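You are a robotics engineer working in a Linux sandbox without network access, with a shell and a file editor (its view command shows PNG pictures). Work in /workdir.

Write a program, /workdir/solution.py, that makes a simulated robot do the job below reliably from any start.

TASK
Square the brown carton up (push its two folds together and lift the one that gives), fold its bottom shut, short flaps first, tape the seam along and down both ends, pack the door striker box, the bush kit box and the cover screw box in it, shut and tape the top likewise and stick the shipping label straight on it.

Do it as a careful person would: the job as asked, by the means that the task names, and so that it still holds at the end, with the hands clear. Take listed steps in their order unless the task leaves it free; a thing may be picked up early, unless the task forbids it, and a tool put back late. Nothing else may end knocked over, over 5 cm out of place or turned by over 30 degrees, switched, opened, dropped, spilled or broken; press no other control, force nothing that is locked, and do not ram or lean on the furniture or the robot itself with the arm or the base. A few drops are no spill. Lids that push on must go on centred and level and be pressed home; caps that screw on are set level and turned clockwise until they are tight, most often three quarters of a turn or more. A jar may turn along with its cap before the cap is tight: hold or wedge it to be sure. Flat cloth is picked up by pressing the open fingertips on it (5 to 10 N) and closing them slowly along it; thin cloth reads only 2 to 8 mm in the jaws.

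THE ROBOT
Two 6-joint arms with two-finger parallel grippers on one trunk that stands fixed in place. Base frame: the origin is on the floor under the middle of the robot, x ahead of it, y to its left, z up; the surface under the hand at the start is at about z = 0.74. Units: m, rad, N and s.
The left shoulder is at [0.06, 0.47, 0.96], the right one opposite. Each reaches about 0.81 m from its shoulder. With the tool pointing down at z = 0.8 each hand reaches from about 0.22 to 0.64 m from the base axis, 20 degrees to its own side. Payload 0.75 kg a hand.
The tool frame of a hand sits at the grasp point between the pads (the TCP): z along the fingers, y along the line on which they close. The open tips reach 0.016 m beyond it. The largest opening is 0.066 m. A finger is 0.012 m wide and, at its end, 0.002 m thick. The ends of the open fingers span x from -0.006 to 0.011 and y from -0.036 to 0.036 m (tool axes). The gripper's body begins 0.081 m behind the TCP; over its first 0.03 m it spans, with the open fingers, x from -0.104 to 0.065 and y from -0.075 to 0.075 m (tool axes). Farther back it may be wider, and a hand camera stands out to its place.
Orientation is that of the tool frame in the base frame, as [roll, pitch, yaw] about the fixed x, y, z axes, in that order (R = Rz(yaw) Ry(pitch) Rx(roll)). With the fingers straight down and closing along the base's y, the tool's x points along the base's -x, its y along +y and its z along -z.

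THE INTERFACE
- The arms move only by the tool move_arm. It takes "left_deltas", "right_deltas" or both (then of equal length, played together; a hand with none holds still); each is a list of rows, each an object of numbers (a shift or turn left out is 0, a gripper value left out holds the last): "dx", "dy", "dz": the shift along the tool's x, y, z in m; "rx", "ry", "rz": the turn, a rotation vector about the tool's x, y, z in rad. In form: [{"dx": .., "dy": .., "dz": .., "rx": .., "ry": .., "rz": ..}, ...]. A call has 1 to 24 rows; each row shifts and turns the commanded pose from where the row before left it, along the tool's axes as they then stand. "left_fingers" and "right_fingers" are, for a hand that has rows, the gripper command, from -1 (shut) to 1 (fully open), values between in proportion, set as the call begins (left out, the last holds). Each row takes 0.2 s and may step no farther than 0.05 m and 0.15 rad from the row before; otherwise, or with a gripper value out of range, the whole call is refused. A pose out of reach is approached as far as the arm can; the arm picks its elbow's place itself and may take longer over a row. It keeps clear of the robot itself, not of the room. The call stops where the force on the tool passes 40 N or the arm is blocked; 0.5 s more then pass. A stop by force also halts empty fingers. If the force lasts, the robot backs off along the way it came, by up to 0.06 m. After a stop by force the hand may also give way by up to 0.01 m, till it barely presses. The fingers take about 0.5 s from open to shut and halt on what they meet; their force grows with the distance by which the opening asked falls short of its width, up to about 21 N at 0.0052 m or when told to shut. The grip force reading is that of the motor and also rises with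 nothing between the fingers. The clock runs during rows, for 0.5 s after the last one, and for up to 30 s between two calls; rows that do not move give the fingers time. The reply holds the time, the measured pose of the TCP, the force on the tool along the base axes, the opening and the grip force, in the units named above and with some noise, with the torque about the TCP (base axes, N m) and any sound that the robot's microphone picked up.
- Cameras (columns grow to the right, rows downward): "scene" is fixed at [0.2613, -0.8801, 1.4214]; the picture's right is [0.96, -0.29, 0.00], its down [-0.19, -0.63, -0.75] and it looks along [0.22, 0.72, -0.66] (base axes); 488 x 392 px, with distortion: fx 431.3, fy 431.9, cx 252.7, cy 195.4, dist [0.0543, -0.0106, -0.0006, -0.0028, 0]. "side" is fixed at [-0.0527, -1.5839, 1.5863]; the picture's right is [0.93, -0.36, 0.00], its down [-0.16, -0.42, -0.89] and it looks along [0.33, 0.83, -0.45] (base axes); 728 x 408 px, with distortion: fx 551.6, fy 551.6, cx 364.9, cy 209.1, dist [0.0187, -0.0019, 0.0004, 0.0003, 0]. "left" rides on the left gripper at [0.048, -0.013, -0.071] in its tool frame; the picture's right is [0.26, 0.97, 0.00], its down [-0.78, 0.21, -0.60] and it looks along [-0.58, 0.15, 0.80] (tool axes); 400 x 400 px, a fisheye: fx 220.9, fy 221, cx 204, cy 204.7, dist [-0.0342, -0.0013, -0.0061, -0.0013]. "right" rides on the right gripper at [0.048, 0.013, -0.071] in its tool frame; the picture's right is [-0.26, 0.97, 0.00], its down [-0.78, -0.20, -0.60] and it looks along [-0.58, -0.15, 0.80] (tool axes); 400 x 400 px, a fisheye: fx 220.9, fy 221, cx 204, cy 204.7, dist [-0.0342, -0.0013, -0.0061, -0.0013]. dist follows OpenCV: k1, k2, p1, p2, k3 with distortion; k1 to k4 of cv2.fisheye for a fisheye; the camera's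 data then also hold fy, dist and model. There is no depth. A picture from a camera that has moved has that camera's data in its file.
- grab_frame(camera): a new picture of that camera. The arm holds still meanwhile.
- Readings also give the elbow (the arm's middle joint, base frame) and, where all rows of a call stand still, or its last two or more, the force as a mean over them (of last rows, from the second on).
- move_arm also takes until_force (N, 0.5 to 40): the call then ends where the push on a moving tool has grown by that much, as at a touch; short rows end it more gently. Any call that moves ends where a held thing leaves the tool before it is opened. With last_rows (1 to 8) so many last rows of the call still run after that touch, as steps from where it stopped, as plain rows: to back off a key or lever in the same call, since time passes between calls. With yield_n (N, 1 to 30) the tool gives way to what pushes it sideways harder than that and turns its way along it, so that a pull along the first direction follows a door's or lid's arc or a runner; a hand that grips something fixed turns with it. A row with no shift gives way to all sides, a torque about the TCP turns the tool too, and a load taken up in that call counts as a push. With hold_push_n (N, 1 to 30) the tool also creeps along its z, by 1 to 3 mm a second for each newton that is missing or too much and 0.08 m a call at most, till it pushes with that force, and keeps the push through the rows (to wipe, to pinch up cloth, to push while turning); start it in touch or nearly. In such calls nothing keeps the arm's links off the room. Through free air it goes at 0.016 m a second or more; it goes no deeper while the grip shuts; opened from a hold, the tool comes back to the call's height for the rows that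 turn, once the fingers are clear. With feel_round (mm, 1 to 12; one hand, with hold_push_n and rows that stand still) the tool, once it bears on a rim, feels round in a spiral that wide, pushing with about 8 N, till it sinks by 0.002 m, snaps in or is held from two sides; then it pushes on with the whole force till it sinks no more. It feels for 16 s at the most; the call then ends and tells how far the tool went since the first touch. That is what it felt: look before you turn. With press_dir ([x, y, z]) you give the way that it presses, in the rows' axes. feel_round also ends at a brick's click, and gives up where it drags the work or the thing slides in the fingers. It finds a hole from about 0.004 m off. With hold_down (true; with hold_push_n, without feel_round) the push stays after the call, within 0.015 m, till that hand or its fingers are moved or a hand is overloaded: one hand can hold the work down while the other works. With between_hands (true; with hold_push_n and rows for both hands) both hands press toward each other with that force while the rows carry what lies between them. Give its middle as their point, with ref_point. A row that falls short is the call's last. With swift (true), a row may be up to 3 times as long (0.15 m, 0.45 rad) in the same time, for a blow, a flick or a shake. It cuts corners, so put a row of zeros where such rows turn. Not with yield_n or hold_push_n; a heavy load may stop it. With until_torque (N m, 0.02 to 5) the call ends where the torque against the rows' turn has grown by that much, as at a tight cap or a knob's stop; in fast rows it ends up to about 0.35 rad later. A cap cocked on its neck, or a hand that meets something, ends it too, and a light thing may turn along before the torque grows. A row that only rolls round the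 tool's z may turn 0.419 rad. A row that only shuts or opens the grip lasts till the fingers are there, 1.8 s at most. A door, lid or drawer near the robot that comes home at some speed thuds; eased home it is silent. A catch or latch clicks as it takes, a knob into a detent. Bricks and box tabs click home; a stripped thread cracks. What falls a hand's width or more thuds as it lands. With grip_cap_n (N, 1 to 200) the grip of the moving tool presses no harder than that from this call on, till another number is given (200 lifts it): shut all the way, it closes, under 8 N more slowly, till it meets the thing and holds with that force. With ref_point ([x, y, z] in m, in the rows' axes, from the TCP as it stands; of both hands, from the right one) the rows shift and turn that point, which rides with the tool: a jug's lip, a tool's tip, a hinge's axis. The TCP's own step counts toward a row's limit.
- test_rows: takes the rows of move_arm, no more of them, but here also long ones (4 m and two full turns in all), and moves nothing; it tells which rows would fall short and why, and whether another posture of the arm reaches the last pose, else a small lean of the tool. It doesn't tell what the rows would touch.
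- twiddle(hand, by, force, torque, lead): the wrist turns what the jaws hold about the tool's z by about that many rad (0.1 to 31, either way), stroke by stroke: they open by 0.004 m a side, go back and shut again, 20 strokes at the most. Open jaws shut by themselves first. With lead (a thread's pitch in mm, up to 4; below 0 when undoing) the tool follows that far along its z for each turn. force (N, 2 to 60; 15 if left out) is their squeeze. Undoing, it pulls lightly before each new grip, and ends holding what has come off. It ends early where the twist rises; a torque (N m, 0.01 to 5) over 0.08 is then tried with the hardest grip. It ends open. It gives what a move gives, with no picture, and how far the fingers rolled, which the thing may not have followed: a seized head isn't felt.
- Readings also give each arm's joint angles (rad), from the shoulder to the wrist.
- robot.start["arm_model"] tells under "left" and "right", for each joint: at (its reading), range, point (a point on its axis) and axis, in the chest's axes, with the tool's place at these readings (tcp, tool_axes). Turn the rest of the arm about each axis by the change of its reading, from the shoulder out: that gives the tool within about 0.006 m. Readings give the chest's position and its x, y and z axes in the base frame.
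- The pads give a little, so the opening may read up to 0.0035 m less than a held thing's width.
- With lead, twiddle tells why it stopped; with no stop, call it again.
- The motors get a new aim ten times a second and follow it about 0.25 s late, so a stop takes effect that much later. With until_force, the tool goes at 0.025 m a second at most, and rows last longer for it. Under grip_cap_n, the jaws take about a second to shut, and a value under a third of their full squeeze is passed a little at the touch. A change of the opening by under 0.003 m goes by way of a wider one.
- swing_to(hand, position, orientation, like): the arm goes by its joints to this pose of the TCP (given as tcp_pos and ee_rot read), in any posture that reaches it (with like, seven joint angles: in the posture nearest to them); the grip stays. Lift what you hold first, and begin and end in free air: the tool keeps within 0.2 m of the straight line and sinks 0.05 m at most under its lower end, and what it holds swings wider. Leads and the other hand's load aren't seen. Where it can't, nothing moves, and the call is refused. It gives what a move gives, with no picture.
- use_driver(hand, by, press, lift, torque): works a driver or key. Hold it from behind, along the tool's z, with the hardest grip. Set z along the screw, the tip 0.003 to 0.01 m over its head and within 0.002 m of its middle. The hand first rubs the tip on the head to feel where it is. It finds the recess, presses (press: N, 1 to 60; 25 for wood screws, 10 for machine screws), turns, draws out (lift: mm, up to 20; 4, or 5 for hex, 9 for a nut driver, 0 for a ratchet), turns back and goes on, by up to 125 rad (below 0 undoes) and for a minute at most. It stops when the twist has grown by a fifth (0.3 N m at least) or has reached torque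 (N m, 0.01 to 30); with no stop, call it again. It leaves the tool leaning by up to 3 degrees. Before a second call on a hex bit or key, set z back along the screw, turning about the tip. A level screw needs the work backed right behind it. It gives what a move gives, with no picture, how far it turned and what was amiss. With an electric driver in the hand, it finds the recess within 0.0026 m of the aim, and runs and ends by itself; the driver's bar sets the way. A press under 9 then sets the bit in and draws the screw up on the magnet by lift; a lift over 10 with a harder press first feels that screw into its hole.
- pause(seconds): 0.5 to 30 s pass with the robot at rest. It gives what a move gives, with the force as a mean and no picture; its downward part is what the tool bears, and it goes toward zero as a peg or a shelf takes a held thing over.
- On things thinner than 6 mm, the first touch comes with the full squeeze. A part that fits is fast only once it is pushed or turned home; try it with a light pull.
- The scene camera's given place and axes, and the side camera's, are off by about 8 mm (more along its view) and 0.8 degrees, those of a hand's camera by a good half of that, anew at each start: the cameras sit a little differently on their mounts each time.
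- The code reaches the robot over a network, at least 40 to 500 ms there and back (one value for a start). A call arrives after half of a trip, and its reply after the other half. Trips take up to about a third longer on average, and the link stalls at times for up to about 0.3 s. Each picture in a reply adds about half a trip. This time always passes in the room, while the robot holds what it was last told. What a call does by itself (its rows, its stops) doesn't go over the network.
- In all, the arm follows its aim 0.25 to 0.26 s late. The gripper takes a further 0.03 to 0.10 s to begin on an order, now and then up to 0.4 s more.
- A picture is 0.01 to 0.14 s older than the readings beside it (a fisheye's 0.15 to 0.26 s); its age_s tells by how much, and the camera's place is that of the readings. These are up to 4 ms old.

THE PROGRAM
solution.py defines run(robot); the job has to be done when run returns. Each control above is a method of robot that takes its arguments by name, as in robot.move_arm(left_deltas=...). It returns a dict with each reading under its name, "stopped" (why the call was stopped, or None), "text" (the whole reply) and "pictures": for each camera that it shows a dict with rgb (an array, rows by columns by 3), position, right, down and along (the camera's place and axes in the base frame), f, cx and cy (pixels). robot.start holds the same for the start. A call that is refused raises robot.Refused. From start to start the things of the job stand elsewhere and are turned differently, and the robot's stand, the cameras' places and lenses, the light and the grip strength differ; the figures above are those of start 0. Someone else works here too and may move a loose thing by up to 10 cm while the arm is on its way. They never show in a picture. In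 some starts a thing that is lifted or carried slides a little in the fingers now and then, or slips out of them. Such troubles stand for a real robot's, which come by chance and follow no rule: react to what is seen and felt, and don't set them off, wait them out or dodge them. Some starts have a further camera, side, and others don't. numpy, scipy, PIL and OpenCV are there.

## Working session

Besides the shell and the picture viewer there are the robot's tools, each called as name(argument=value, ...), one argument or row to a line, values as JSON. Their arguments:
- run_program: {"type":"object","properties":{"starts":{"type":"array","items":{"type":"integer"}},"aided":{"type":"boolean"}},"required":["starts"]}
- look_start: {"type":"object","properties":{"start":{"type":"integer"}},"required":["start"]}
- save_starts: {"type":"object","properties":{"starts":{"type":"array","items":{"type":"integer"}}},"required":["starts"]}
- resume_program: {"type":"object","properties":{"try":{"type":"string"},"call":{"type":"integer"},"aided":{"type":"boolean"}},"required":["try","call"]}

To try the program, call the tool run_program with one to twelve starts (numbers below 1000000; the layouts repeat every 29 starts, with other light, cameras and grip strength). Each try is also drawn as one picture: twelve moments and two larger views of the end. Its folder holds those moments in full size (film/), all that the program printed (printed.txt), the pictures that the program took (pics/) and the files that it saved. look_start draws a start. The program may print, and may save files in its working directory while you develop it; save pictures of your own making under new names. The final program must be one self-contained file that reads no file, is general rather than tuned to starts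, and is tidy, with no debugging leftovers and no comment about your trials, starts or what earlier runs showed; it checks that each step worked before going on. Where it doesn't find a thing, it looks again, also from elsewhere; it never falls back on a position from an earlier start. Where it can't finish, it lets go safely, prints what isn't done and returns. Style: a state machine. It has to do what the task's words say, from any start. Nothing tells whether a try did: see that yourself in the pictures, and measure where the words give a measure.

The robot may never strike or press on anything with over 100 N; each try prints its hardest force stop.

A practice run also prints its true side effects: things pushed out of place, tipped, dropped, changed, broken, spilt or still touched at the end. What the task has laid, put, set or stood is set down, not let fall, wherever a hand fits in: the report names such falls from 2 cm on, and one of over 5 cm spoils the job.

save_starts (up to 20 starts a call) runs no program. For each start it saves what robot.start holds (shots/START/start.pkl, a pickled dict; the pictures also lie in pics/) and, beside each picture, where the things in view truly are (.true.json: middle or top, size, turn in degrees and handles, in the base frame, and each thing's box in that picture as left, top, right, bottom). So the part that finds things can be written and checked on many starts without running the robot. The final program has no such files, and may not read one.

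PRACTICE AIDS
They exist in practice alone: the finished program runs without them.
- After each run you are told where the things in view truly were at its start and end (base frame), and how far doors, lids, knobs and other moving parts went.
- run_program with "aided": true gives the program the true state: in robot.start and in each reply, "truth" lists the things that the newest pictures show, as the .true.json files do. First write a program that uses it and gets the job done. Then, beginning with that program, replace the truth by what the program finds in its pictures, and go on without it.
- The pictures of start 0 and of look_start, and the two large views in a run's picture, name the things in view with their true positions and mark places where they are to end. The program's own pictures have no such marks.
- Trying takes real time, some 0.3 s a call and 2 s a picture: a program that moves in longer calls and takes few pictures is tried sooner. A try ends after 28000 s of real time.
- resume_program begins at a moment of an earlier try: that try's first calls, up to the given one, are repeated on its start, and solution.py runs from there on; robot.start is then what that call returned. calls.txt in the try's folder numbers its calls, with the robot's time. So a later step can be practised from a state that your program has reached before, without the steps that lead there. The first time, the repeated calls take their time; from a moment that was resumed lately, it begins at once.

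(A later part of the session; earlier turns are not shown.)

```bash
        """Fits a thing in close views, at its known place or else where it is spotted; True if it is there."""
        for guess in chain([self.places[name]], map(self.spotter(name), views)):
            if guess is None:
                continue
            if name in BOXES:
                colour, upright = BOXES[name]
                fits = [(*fit_place(views, colour, lambda p: cuboid(p, size), guess), size) for size in (upright, upright[[0, 2, 1]])]
                fit, place, size = fits[fits[1][0].share > fits[0][0].share + 0.15]
            else:
                fit, place = fit_place(views, *LOOKS[name], guess)
            if fit.share > 0.6 and fit.doubt[:2].max() < 0.004:
                if name in BOXES:
                    self.sizes[name] = size
                self.note(name, right_way_round(views, place) if name == FLAT_CARTON and guess is not self.places[name] else place)
                return True
        return False

'''+s[b:]
s=s.replace("fits[fits[1][0].share > fits[0][0].share + 0.15]","fits[int(fits[1][0].share > fits[0][0].share + 0.15)]")
s="\n\nLOOKS = {FLAT_CARTON: ('brown', flat_faces), GUN: ('red', lying_gun_faces), 'label': ('white', label_faces)}\n"+s
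open(p,'w').write(s)
p='/workdir/src/f_see.py'; s=open(p).read()
s=s.replace("reaches=(12, 6, 3, 3)","reaches=(24, 12, 6, 3, 3)"); open(p,'w').write(s)
X
cat > dry.py <<'X'
# kinematic dry run of the whole job on layouts: python3 dry.py 0 1 2 ... (-v)
exec(open('/workdir/src/lab.py').read())
import traceback
class Fake:
    class Refused(Exception): pass
GUNFIX={0:(0.484,-0.57),5:(0.484,-0.55),17:(0.484,-0.42),19:(0.484,-0.46),23:(0.484,-0.5),27:(0.484,-0.616),15:(0.43,-0.555)}
class Dry(Job):
    def __init__(s,n):
        r=Fake(); r.start=pickle.load(open(f'/workdir/shots/{n}/start.pkl','rb')); super().__init__(r); s.n=n; s.notes=[]; s.rows=0; s.state=''
        T=TR[n]; P=lambda t,o=0: on_bench(*t['centre'][:2],(t['yaw']+o)*DEG); v=shot(n)
        s.true={k:P(T[k]) for k in BOXES}; s.true.update({FLAT_CARTON:P(T['brown carton']),'label':P(T['shipping label'],90),'leaflet':spot_leaflet(v) or on_bench(0.78,-0.2,0)})
        s.true[GUN]=on_bench(*GUNFIX[n],10*DEG) if n in GUNFIX else spot_gun(v)
        for h in s.both: h.set_errors(np.random.default_rng(n).normal(size=16)*ARM_SPREAD*0.8)
    def warn(s,t):
        t=s.state[:12]+':'+t
        if t not in s.notes: s.notes.append(t)
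    def tracks(s,paths,speed):
        tr=super().tracks(paths,speed)
        for h,p in paths.items():
            p=p[-1] if isinstance(p,list) else p; lean=h.true_pose(tr[h][-1][0]).apart(p)[1]/DEG
            if lean>6: s.warn('%s lean%d'%(h.side[0],lean//3*3))
        return tr
    def play(s,tracks,grips=None,**o):
        for h,g in (grips or {}).items(): h.gap=g if g>0 else s.expect
        n=len(next(iter(tracks.values()))); s.rows+=n+3
        for i in range(n):
            for h,t in tracks.items(): h.command(*t[i]); h.q=h.goal.copy()
            if i%2==0:
                for h in tracks:
                    sh=s.shape(h)[PAST_ELBOW]
                    for k in ('stand','walls','label','leaflet',GUN):
                        if not(k==GUN and 'gun' in s.state or k=='label' and 'label' in s.state) and any(b.distance(sh)<-0.002 for b in s.room.get(k,[])): s.warn(h.side[0]+' hits '+k)
                if between(s.shape(s.left),s.shape(s.right))<-0.005: s.warn('arms')
        return True
    def swing(s,h,q,splits=2): h.command(q); h.q=q.copy(); s.rows+=12; return True
    def wait(s,t): s.rows+=t*5
    def settle(s,*h): pass
    def picture(s,c): s.rows+=4; s.pics+=1; return types.SimpleNamespace()
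    pics=0; expect=0
    def search(s,name,spot,first=()): s.note(name,s.true[name])
    def measure(s,name,views): s.expect=s.sizes[name][1] if name in BOXES else 0.02 if name==GUN else 0; return True
    def measure_carton(s,v,l): s.expect=0; return True
    def learn_arms(s):
        global calibrate
        calibrate=lambda v,p,r:(types.SimpleNamespace(shares=np.ones(9)),p); super().learn_arms()
    def pick(s,h,name,g):
        if s.state=='make_room':
            s.notes.append('park-'+h.side[0]+name[0])
            if sum(n[:4]=='park' for n in s.notes)>7: raise Exception('endless parking')
        return super().pick(h,name,g)
    def slide(s,w): s.notes.append('slide%d'%len(w)); super().slide(w)
    def step(s,state): s.state=state.__name__; return state()
mounting=lambda v,p:None; right_way_round=lambda v,p:p
def one(n):
    t=time.time(); j=Dry(n); e='OK'
    try: j.run()
    except Exception as x: e='FAIL %s %r %s'%(j.state,x,[l.line[:70] for l in traceback.extract_tb(x.__traceback__) if 'i_job' in l.filename][-1:])
    return '%d %s %s t%d p%d cpu%d'%(n,e,', '.join(j.notes),j.rows/5,j.pics,time.time()-t)
if __name__=='__main__':
    from multiprocessing import Pool
    for l in Pool(2).imap(one,[int(a) for a in sys.argv[1:]] or range(29)): print(l,flush=True)
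X
export OMP_NUM_THREADS=1 OPENBLAS_NUM_THREADS=1; python3 dry.py 13 27
```

```text
13 FAIL survey ValueError('operands could not be broadcast together with shapes (16,16) (0,) ') ['self.learn_arms()']  t0 p0 cpu0
27 FAIL survey ValueError('operands could not be broadcast together with shapes (16,16) (0,) ') ['self.learn_arms()']  t0 p0 cpu0
```

```bash
cd /workdir; ls; wc -l src/*.py
```

```text
cal.pkl
dry.py
exp.py
exp_far.py
exp_flip.py
exp_putback.py
exp_stroke.py
exp_stroke2.py
exp_tape.py
last.sh
mk.sh
old
out.sh
pics
resume.pkl
runs
shots
solution.py
src
start0
truth.pkl
v
   237 src/a_kin.py
   127 src/b_move.py
    34 src/base0.py
    49 src/bot0.py
    72 src/c_cam.py
    35 src/cam0.py
    12 src/crop.py
   183 src/d_room.py
    94 src/dev.py
    79 src/e_shapes.py
   262 src/f_see.py
    32 src/fitcal.py
   174 src/g_look.py
   148 src/h_poses.py
   521 src/i_job.py
    52 src/kin.py
    58 src/lab.py
    87 src/lib0.py
    15 src/mont.py
    24 src/plotlay.py
    63 src/pnp.py
  2358 total
```

```bash
cd /workdir; cat src/a_kin.py src/b_move.py
```

```text
"""Squares, tapes, packs, shuts and labels a carton with two arms. `Job`, at the end, is the state machine."""
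from collections import Counter
from contextlib import contextmanager
from itertools import chain, product

import cv2
import numpy as np
from scipy.optimize import least_squares
from scipy.spatial.transform import Rotation

LEFT, RIGHT = HANDS = ('left', 'right')
X, Y, Z = np.eye(3)
DEG = np.pi / 180
BENCH = 0.74


class Trouble(Exception):
    """A step did not come out as it has to."""


# ---------------------------------------------------------------- geometry

def vec(*v):
    return np.array(v, float)


def norm(v):
    return float(np.linalg.norm(v))


def unit(v):
    return np.asarray(v, float) / norm(v)


def wrap(a, period=2 * np.pi):
    return (a + period / 2) % period - period / 2


def rot(v):
    return Rotation.from_rotvec(v).as_matrix()


def rotvec(R):
    return Rotation.from_matrix(R).as_rotvec()


def rx(a):
    c, s = np.cos(a), np.sin(a)
    return np.array([[1, 0, 0], [0, c, -s], [0, s, c]])


def ry(a):
    c, s = np.cos(a), np.sin(a)
    return np.array([[c, 0, s], [0, 1, 0], [-s, 0, c]])


def rz(a):
    c, s = np.cos(a), np.sin(a)
    return np.array([[c, -s, 0], [s, c, 0], [0, 0, 1]])


def axes(z, x=None, y=None):
    """The rotation with this z whose x (or y) is nearest to the one given."""
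    z = unit(z)
    y = unit(np.cross(z, x if y is None else np.cross(y, z)))
    return np.stack([np.cross(y, z), y, z], 1)


def aim(heading, dip, roll=0):
    """Tool axes from degrees; at roll 0 the jaws close level and the hand camera is underneath."""
    return rz(heading * DEG) @ ry((90 + dip) * DEG) @ rz(roll * DEG)


class Pose:
    """A frame. `a @ b` chains two of them, `a(points)` maps points out of it."""

    def __init__(self, p=(0, 0, 0), R=None, push=(0, 0, 0)):
        self.p = np.array(p, float)
        self.R = np.eye(3) if R is None else R
        self.push = np.array(push, float)

    def pushing(self, force):
        """The same pose, for a tool that is to bear on something with this force."""
        return Pose(self.p, self.R, force)

    def __matmul__(self, other):
        return Pose(self.p + self.R @ other.p, self.R @ other.R)

    def __call__(self, *points):
        return np.asarray(points[0] if len(points) == 1 else points, float) @ self.R.T + self.p

    def __add__(self, shift):
        return Pose(self.p + shift, self.R, self.push)

    def __sub__(self, shift):
        return self + -shift

    @property
    def inv(self):
        return Pose(-self.R.T @ self.p, self.R.T)

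    @property
    def yaw(self):
        return float(np.arctan2(self.R[1, 0], self.R[0, 0]))

    def toward(self, other, share):
        turn = rotvec(self.R.T @ other.R)
        return Pose(self.p + (other.p - self.p) * share, self.R @ rot(turn * share),
                    self.push + (other.push - self.push) * share)

    def apart(self, other):
        return norm(self.p - other.p), norm(rotvec(self.R.T @ other.R))


def put(point, where, R):
    """The frame with axes R that has its own `point` at `where`."""
    return Pose(np.asarray(where, float) - R @ np.asarray(point, float), R)


def on_bench(x, y, yaw):
    return Pose((x, y, BENCH), rz(yaw))


# ---------------------------------------------------------------- arms

UPPER_ARM, ELBOW_SET, FOREARM, HAND = 0.30585, 0.19596, 0.3, 0.1998
TIP, OPEN = vec(0, 0, 0.016), 0.066
JOINT_MIN = vec(-3.0, -1.77, 0.42, -3.0, -1.78, -3.0)
JOINT_MAX = vec(3.0, 1.17, 3.05, 3.0, 2.15, 3.0)
GIVE = vec(10, 2.4, 2.4, 9, 8, 9) * 1e-3            # rad that a joint yields per N m
STICTION = vec(3.7, 11, 7.5, 3, 2, 4.5) * 1e-3      # rad that a moving joint trails by
LENS = {LEFT: Pose((0.048, -0.0128, -0.0705), rot([-0.5438, -0.4187, 1.2638])),
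        RIGHT: Pose((0.048, 0.0128, -0.0705), rot([-0.4482, -0.5825, 1.7582]))}


class Arm:
    """Kinematics of one arm. `errors` holds 6 joint zeros, the shift (3) and lean (2) of its
    foot and the shift (3) and lean (2) of its camera; with them, poses are true ones."""

    def __init__(self, side):
        self.side = side
        self.sign = 1.0 if side == RIGHT else -1.0
        self.shoulder = vec(0.06, -0.47 * self.sign, 0.96)
        self.stride = np.full(6, 0.3)
        self.set_errors(np.zeros(16))

    def set_errors(self, e):
        self.errors = e.copy()
        self.zeros = e[:6].copy()
        self.foot = put(self.shoulder, self.shoulder + e[6:9], rx(e[9]) @ ry(e[10]))
        self.lens = Pose(LENS[self.side].p + e[11:14], rx(e[14]) @ ry(e[15]) @ LENS[self.side].R)

    def chain(self, q):
        """Elbow, wrist, the six joint axes and the tool, as the motors reckon them."""
        base = rz(self.sign * q[0])
        elbow = self.shoulder + base @ ry(q[1] + ELBOW_SET)[:, 2] * UPPER_ARM
        fore = base @ ry(q[1] + q[2]) @ rz(self.sign * q[3])
        wrist = elbow + fore[:, 2] * FOREARM
        R = fore @ ry(q[4]) @ rz(self.sign * q[5])
        s = self.sign
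        joints = np.array([s * Z, base[:, 1], base[:, 1], s * fore[:, 2], fore[:, 1], s * R[:, 2]])
        return elbow, wrist, joints, Pose(wrist + R[:, 2] * HAND, R)

    def read_pose(self, q):
        return self.chain(q)[3]

    def true_pose(self, q):
        return self.foot @ self.read_pose(q + self.zeros)

    def jacobian(self, q, point=(0, 0, 0)):
        elbow, wrist, joints, tool = self.chain(q)
        pivots = np.array([self.shoulder, self.shoulder, elbow, wrist, wrist, wrist])
        return np.vstack([np.cross(joints, tool(point) - pivots).T, joints.T])

    def postures(self, pose):
        """Both wrist postures for a pose as the motors reckon it."""
        d = pose.p - pose.R[:, 2] * HAND - self.shoulder
        c = (d @ d - UPPER_ARM ** 2 - FOREARM ** 2) / (2 * UPPER_ARM * FOREARM)
        if abs(c) > 1:
            return []
        bend, heading = np.arccos(c), np.arctan2(d[1], d[0])
        lean = np.arctan2(np.hypot(d[0], d[1]), d[2]) - np.arctan2(FOREARM * np.sin(bend), UPPER_ARM + FOREARM * c)
        M, s = (rz(heading) @ ry(lean + bend)).T @ pose.R, self.sign
        return [vec(s * heading, lean - ELBOW_SET, bend + ELBOW_SET, s * np.arctan2(k * M[1, 2], k * M[0, 2]),
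                    k * np.arccos(np.clip(M[2, 2], -1, 1)), s * np.arctan2(k * M[2, 1], -k * M[2, 0]))
                for k in (1, -1)]

    def solutions(self, pose):
        """Joint readings that give a true pose, clear of the joints' ends and of full stretch."""
        found = [q - self.zeros for q in self.postures(self.foot.inv @ pose)]
        return [q for q in found if (q > JOINT_MIN).all() and (q < JOINT_MAX).all()]

    def stretch(self, pose):
        """The share of the arm's length that a pose takes."""
        return norm(pose(-Z * HAND) - self.foot(self.shoulder)) / (UPPER_ARM + FOREARM)

    def solve(self, pose, near=vec(0, 0, 1.5, 0, 1.5, 0)):
        return min(self.solutions(pose), key=lambda q: np.abs(q - near).sum(), default=None)

    def follow(self, pose, last, point):
        """The joints one step on from `last`. Where they cannot give the whole pose, the tool's `point`
        keeps its place and the tool leans."""
        q = self.solve(pose, last)
        if q is not None and (np.abs(q - last) < self.stride).all():
            return q
        if self.stretch(pose) > 1.06:
            return None

        def miss(q):
            at = self.true_pose(q)
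            return np.r_[(at(point) - pose(point)) * 100, rotvec(at.R.T @ pose.R), (q - last) * 0.1]

        last = np.clip(last, JOINT_MIN + 1e-6, JOINT_MAX - 1e-6)
        bounds = np.maximum(JOINT_MIN, last - self.stride), np.minimum(JOINT_MAX, last + self.stride)
        fit = least_squares(miss, last, bounds=bounds, max_nfev=30)
        return fit.x if norm(fit.fun[:3]) < 0.2 and norm(fit.fun[3:6]) < 0.3 else None

    def rehearse(self, first, poses, point=TIP):
        """The joints along a path that is begun in the posture `first` and how far the tool leans, or None."""
        track, lean = [first], 0.0
        for a, b in zip(poses, poses[1:]):
            far, turn = a.apart(b)
            count = int(max(far / 0.025, turn / 0.12)) + 1
            for k in range(count):
                pose = a.toward(b, (k + 1) / count)
                track.append(self.follow(pose, track[-1], point))
                if track[-1] is None:
                    return None
                lean = max(lean, self.true_pose(track[-1]).apart(pose)[1])
        return np.array(track), lean

    def sag(self, q, load):
        """How far the joints yield to the arm's weight and to a load (kg, its middle in tool axes)."""
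        torque = -9.8 * (0.9 * self.jacobian(q, (0, 0, -0.11))[2] + load[0] * self.jacobian(q, load[1])[2])
        forearm = 1.33 * np.sin(q[1] + q[2])
        return GIVE * (torque + vec(0, forearm + 3.97 * np.sin(q[1] + ELBOW_SET), forearm, 0, 0, 0))


class Hand(Arm):
    """An arm in use: what it reads, where it is meant to be and what it was last told."""

    def __init__(self, side, reply):
        super().__init__(side)
        self.carry()
        self.trim = np.zeros(6)
        self.trail = np.zeros(6)
        self.push = np.zeros(3)
        self.read(reply)
        self.goal, self.told = self.q.copy(), self.reading

    def carry(self, held=np.zeros((0, 4)), load=(0.0, (0, 0, 0)), bears_at=TIP):
        """Sets what the hand holds: its shape, its load and the point with which it touches the work."""
        self.held, self.load, self.bears_at = held, load, bears_at

    def read(self, reply):
        s = self.side
        self.reading = Pose(reply[s + '_tcp_pos'], Rotation.from_euler('xyz', reply[s + '_ee_rot']).as_matrix())
        q = np.delete(np.array(reply[s + '_joint angles'], float), 2)
        J = self.jacobian(q)[:3]
        self.q = q + J.T @ np.linalg.solve(J @ J.T + 0.01 * np.eye(3), self.reading.p - self.read_pose(q).p)
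        self.gap = reply[s + '_finger_gap']
        self.force = np.array(reply[s + '_contact_force'], float)

    @property
    def at(self):
        return self.true_pose(self.q)

    @property
    def aim(self):
        return self.true_pose(self.goal).pushing(self.push)

    @property
    def busy(self):
        return len(self.held) > 0 or self.push.any()

    def command(self, q, push=np.zeros(3)):
        """The pose to ask for so that the joints, moving on from their last goal, come to rest at q."""
        self.trail = np.clip(self.trail + (q - self.goal) / 0.002, -1, 1)
        self.goal, self.push = q, push
        bearing = GIVE * (push @ self.jacobian(q, self.bears_at)[:3])
        return self.read_pose(q - self.sag(q, self.load) + bearing + STICTION * self.trail + self.trim)


class Body:
    """Moves the two hands along paths of true poses."""

    def __init__(self, robot):
        self.robot = robot
        self.reply, self.heard = robot.start, ''
        self.hands = {side: Hand(side, robot.start) for side in HANDS}
        self.left, self.right = self.hands[LEFT], self.hands[RIGHT]

    def take(self, reply, moved):
        self.reply = reply
        self.heard += reply['text'].partition('heard:')[2].partition('\n')[0]
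        for hand in self.hands.values():
            hand.read(reply)
        if reply['stopped']:
            for hand in moved:
                hand.goal, hand.trim, hand.trail = hand.q.copy(), np.zeros(6), np.zeros(6)
                hand.told = hand.command(hand.goal)

    def play(self, tracks, grips=None, **options):
        """Runs joint tracks ({hand: [(q, push), ...]}, of one length); False if the robot stopped on the way."""
        poses = {hand: [hand.told] + [hand.command(*step) for step in track] for hand, track in tracks.items()}
        rows = {hand: [] for hand in tracks}
        for i in range(1, len(next(iter(poses.values())))):
            parts = max(int(max(d / 0.049, a / 0.148)) + 1 for d, a in (p[i - 1].apart(p[i]) for p in poses.values()))
            for hand, p in poses.items():
                for k in range(parts):
                    step = p[i - 1].toward(p[i], k / parts).inv @ p[i - 1].toward(p[i], (k + 1) / parts)
                    values = map(float, [*step.p, *rotvec(step.R)])
                    rows[hand].append(dict(zip(('dx', 'dy', 'dz', 'rx', 'ry', 'rz'), values)))
        for hand, gap in (grips or {}).items():
            options[hand.side + '_fingers'] = float(np.clip(gap / 0.033 - 1, -1, 1))
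        for hand, p in poses.items():
            hand.told = p[-1]
        for i in range(0, len(next(iter(rows.values()))), 24):
            deltas = {hand.side + '_deltas': r[i:i + 24] for hand, r in rows.items()}
            self.take(self.robot.move_arm(**deltas, **options), tracks)
            if self.reply['stopped']:
                return False
        return True

    def tracks(self, paths, speed):
        """Joint tracks that follow straight lines through the given poses."""
        paths = {hand: [hand.aim] + (p if isinstance(p, list) else [p]) for hand, p in paths.items()}
        tracks = {hand: [(hand.goal, hand.push)] for hand in paths}
        for i in range(1, len(next(iter(paths.values())))):
            spans = [p[i - 1].apart(p[i]) for p in paths.values()]
            count = max(int(max(d / (0.2 * speed), a / min(0.14, 1.6 * speed)) - 1e-6) + 1 for d, a in spans)
            for hand, p in paths.items():
                for k in range(count):
                    pose = p[i - 1].toward(p[i], (k + 1) / count)
                    q = hand.follow(pose, tracks[hand][-1][0], hand.bears_at)
                    if q is None:
                        raise Trouble(f'the {hand.side} hand cannot follow its path at {pose.p.round(3)}')
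                    tracks[hand].append((q, pose.push))
        return {hand: track[1:] for hand, track in tracks.items()}

    def move(self, paths, speed=0.12, grips=None, **options):
        return self.play(self.tracks(paths, speed), grips, **options)

    def go(self, paths, speed=0.12, grips=None):
        """A move that must not be stopped."""
        if not self.move(paths, speed, grips):
            raise Trouble(f"a move was stopped: {self.reply['stopped']}")

    def grip(self, grips, rows=1, **options):
        return self.play({hand: [(hand.goal, hand.push)] * rows for hand in grips}, grips, **options)

    def wait(self, seconds):
        self.take(self.robot.pause(seconds=seconds), [])

    def settle(self, *hands):
        """Takes out what is left of the servo error of hands that touch nothing."""
        for _ in range(2):
            off = [hand for hand in hands if hand.at.apart(hand.aim)[0] > 0.0015]
            if not off:
                break
            for hand in off:
                hand.trim += np.clip(hand.goal - hand.q, -0.02, 0.02)
            self.play({hand: [(hand.goal, hand.push)] for hand in off})
```

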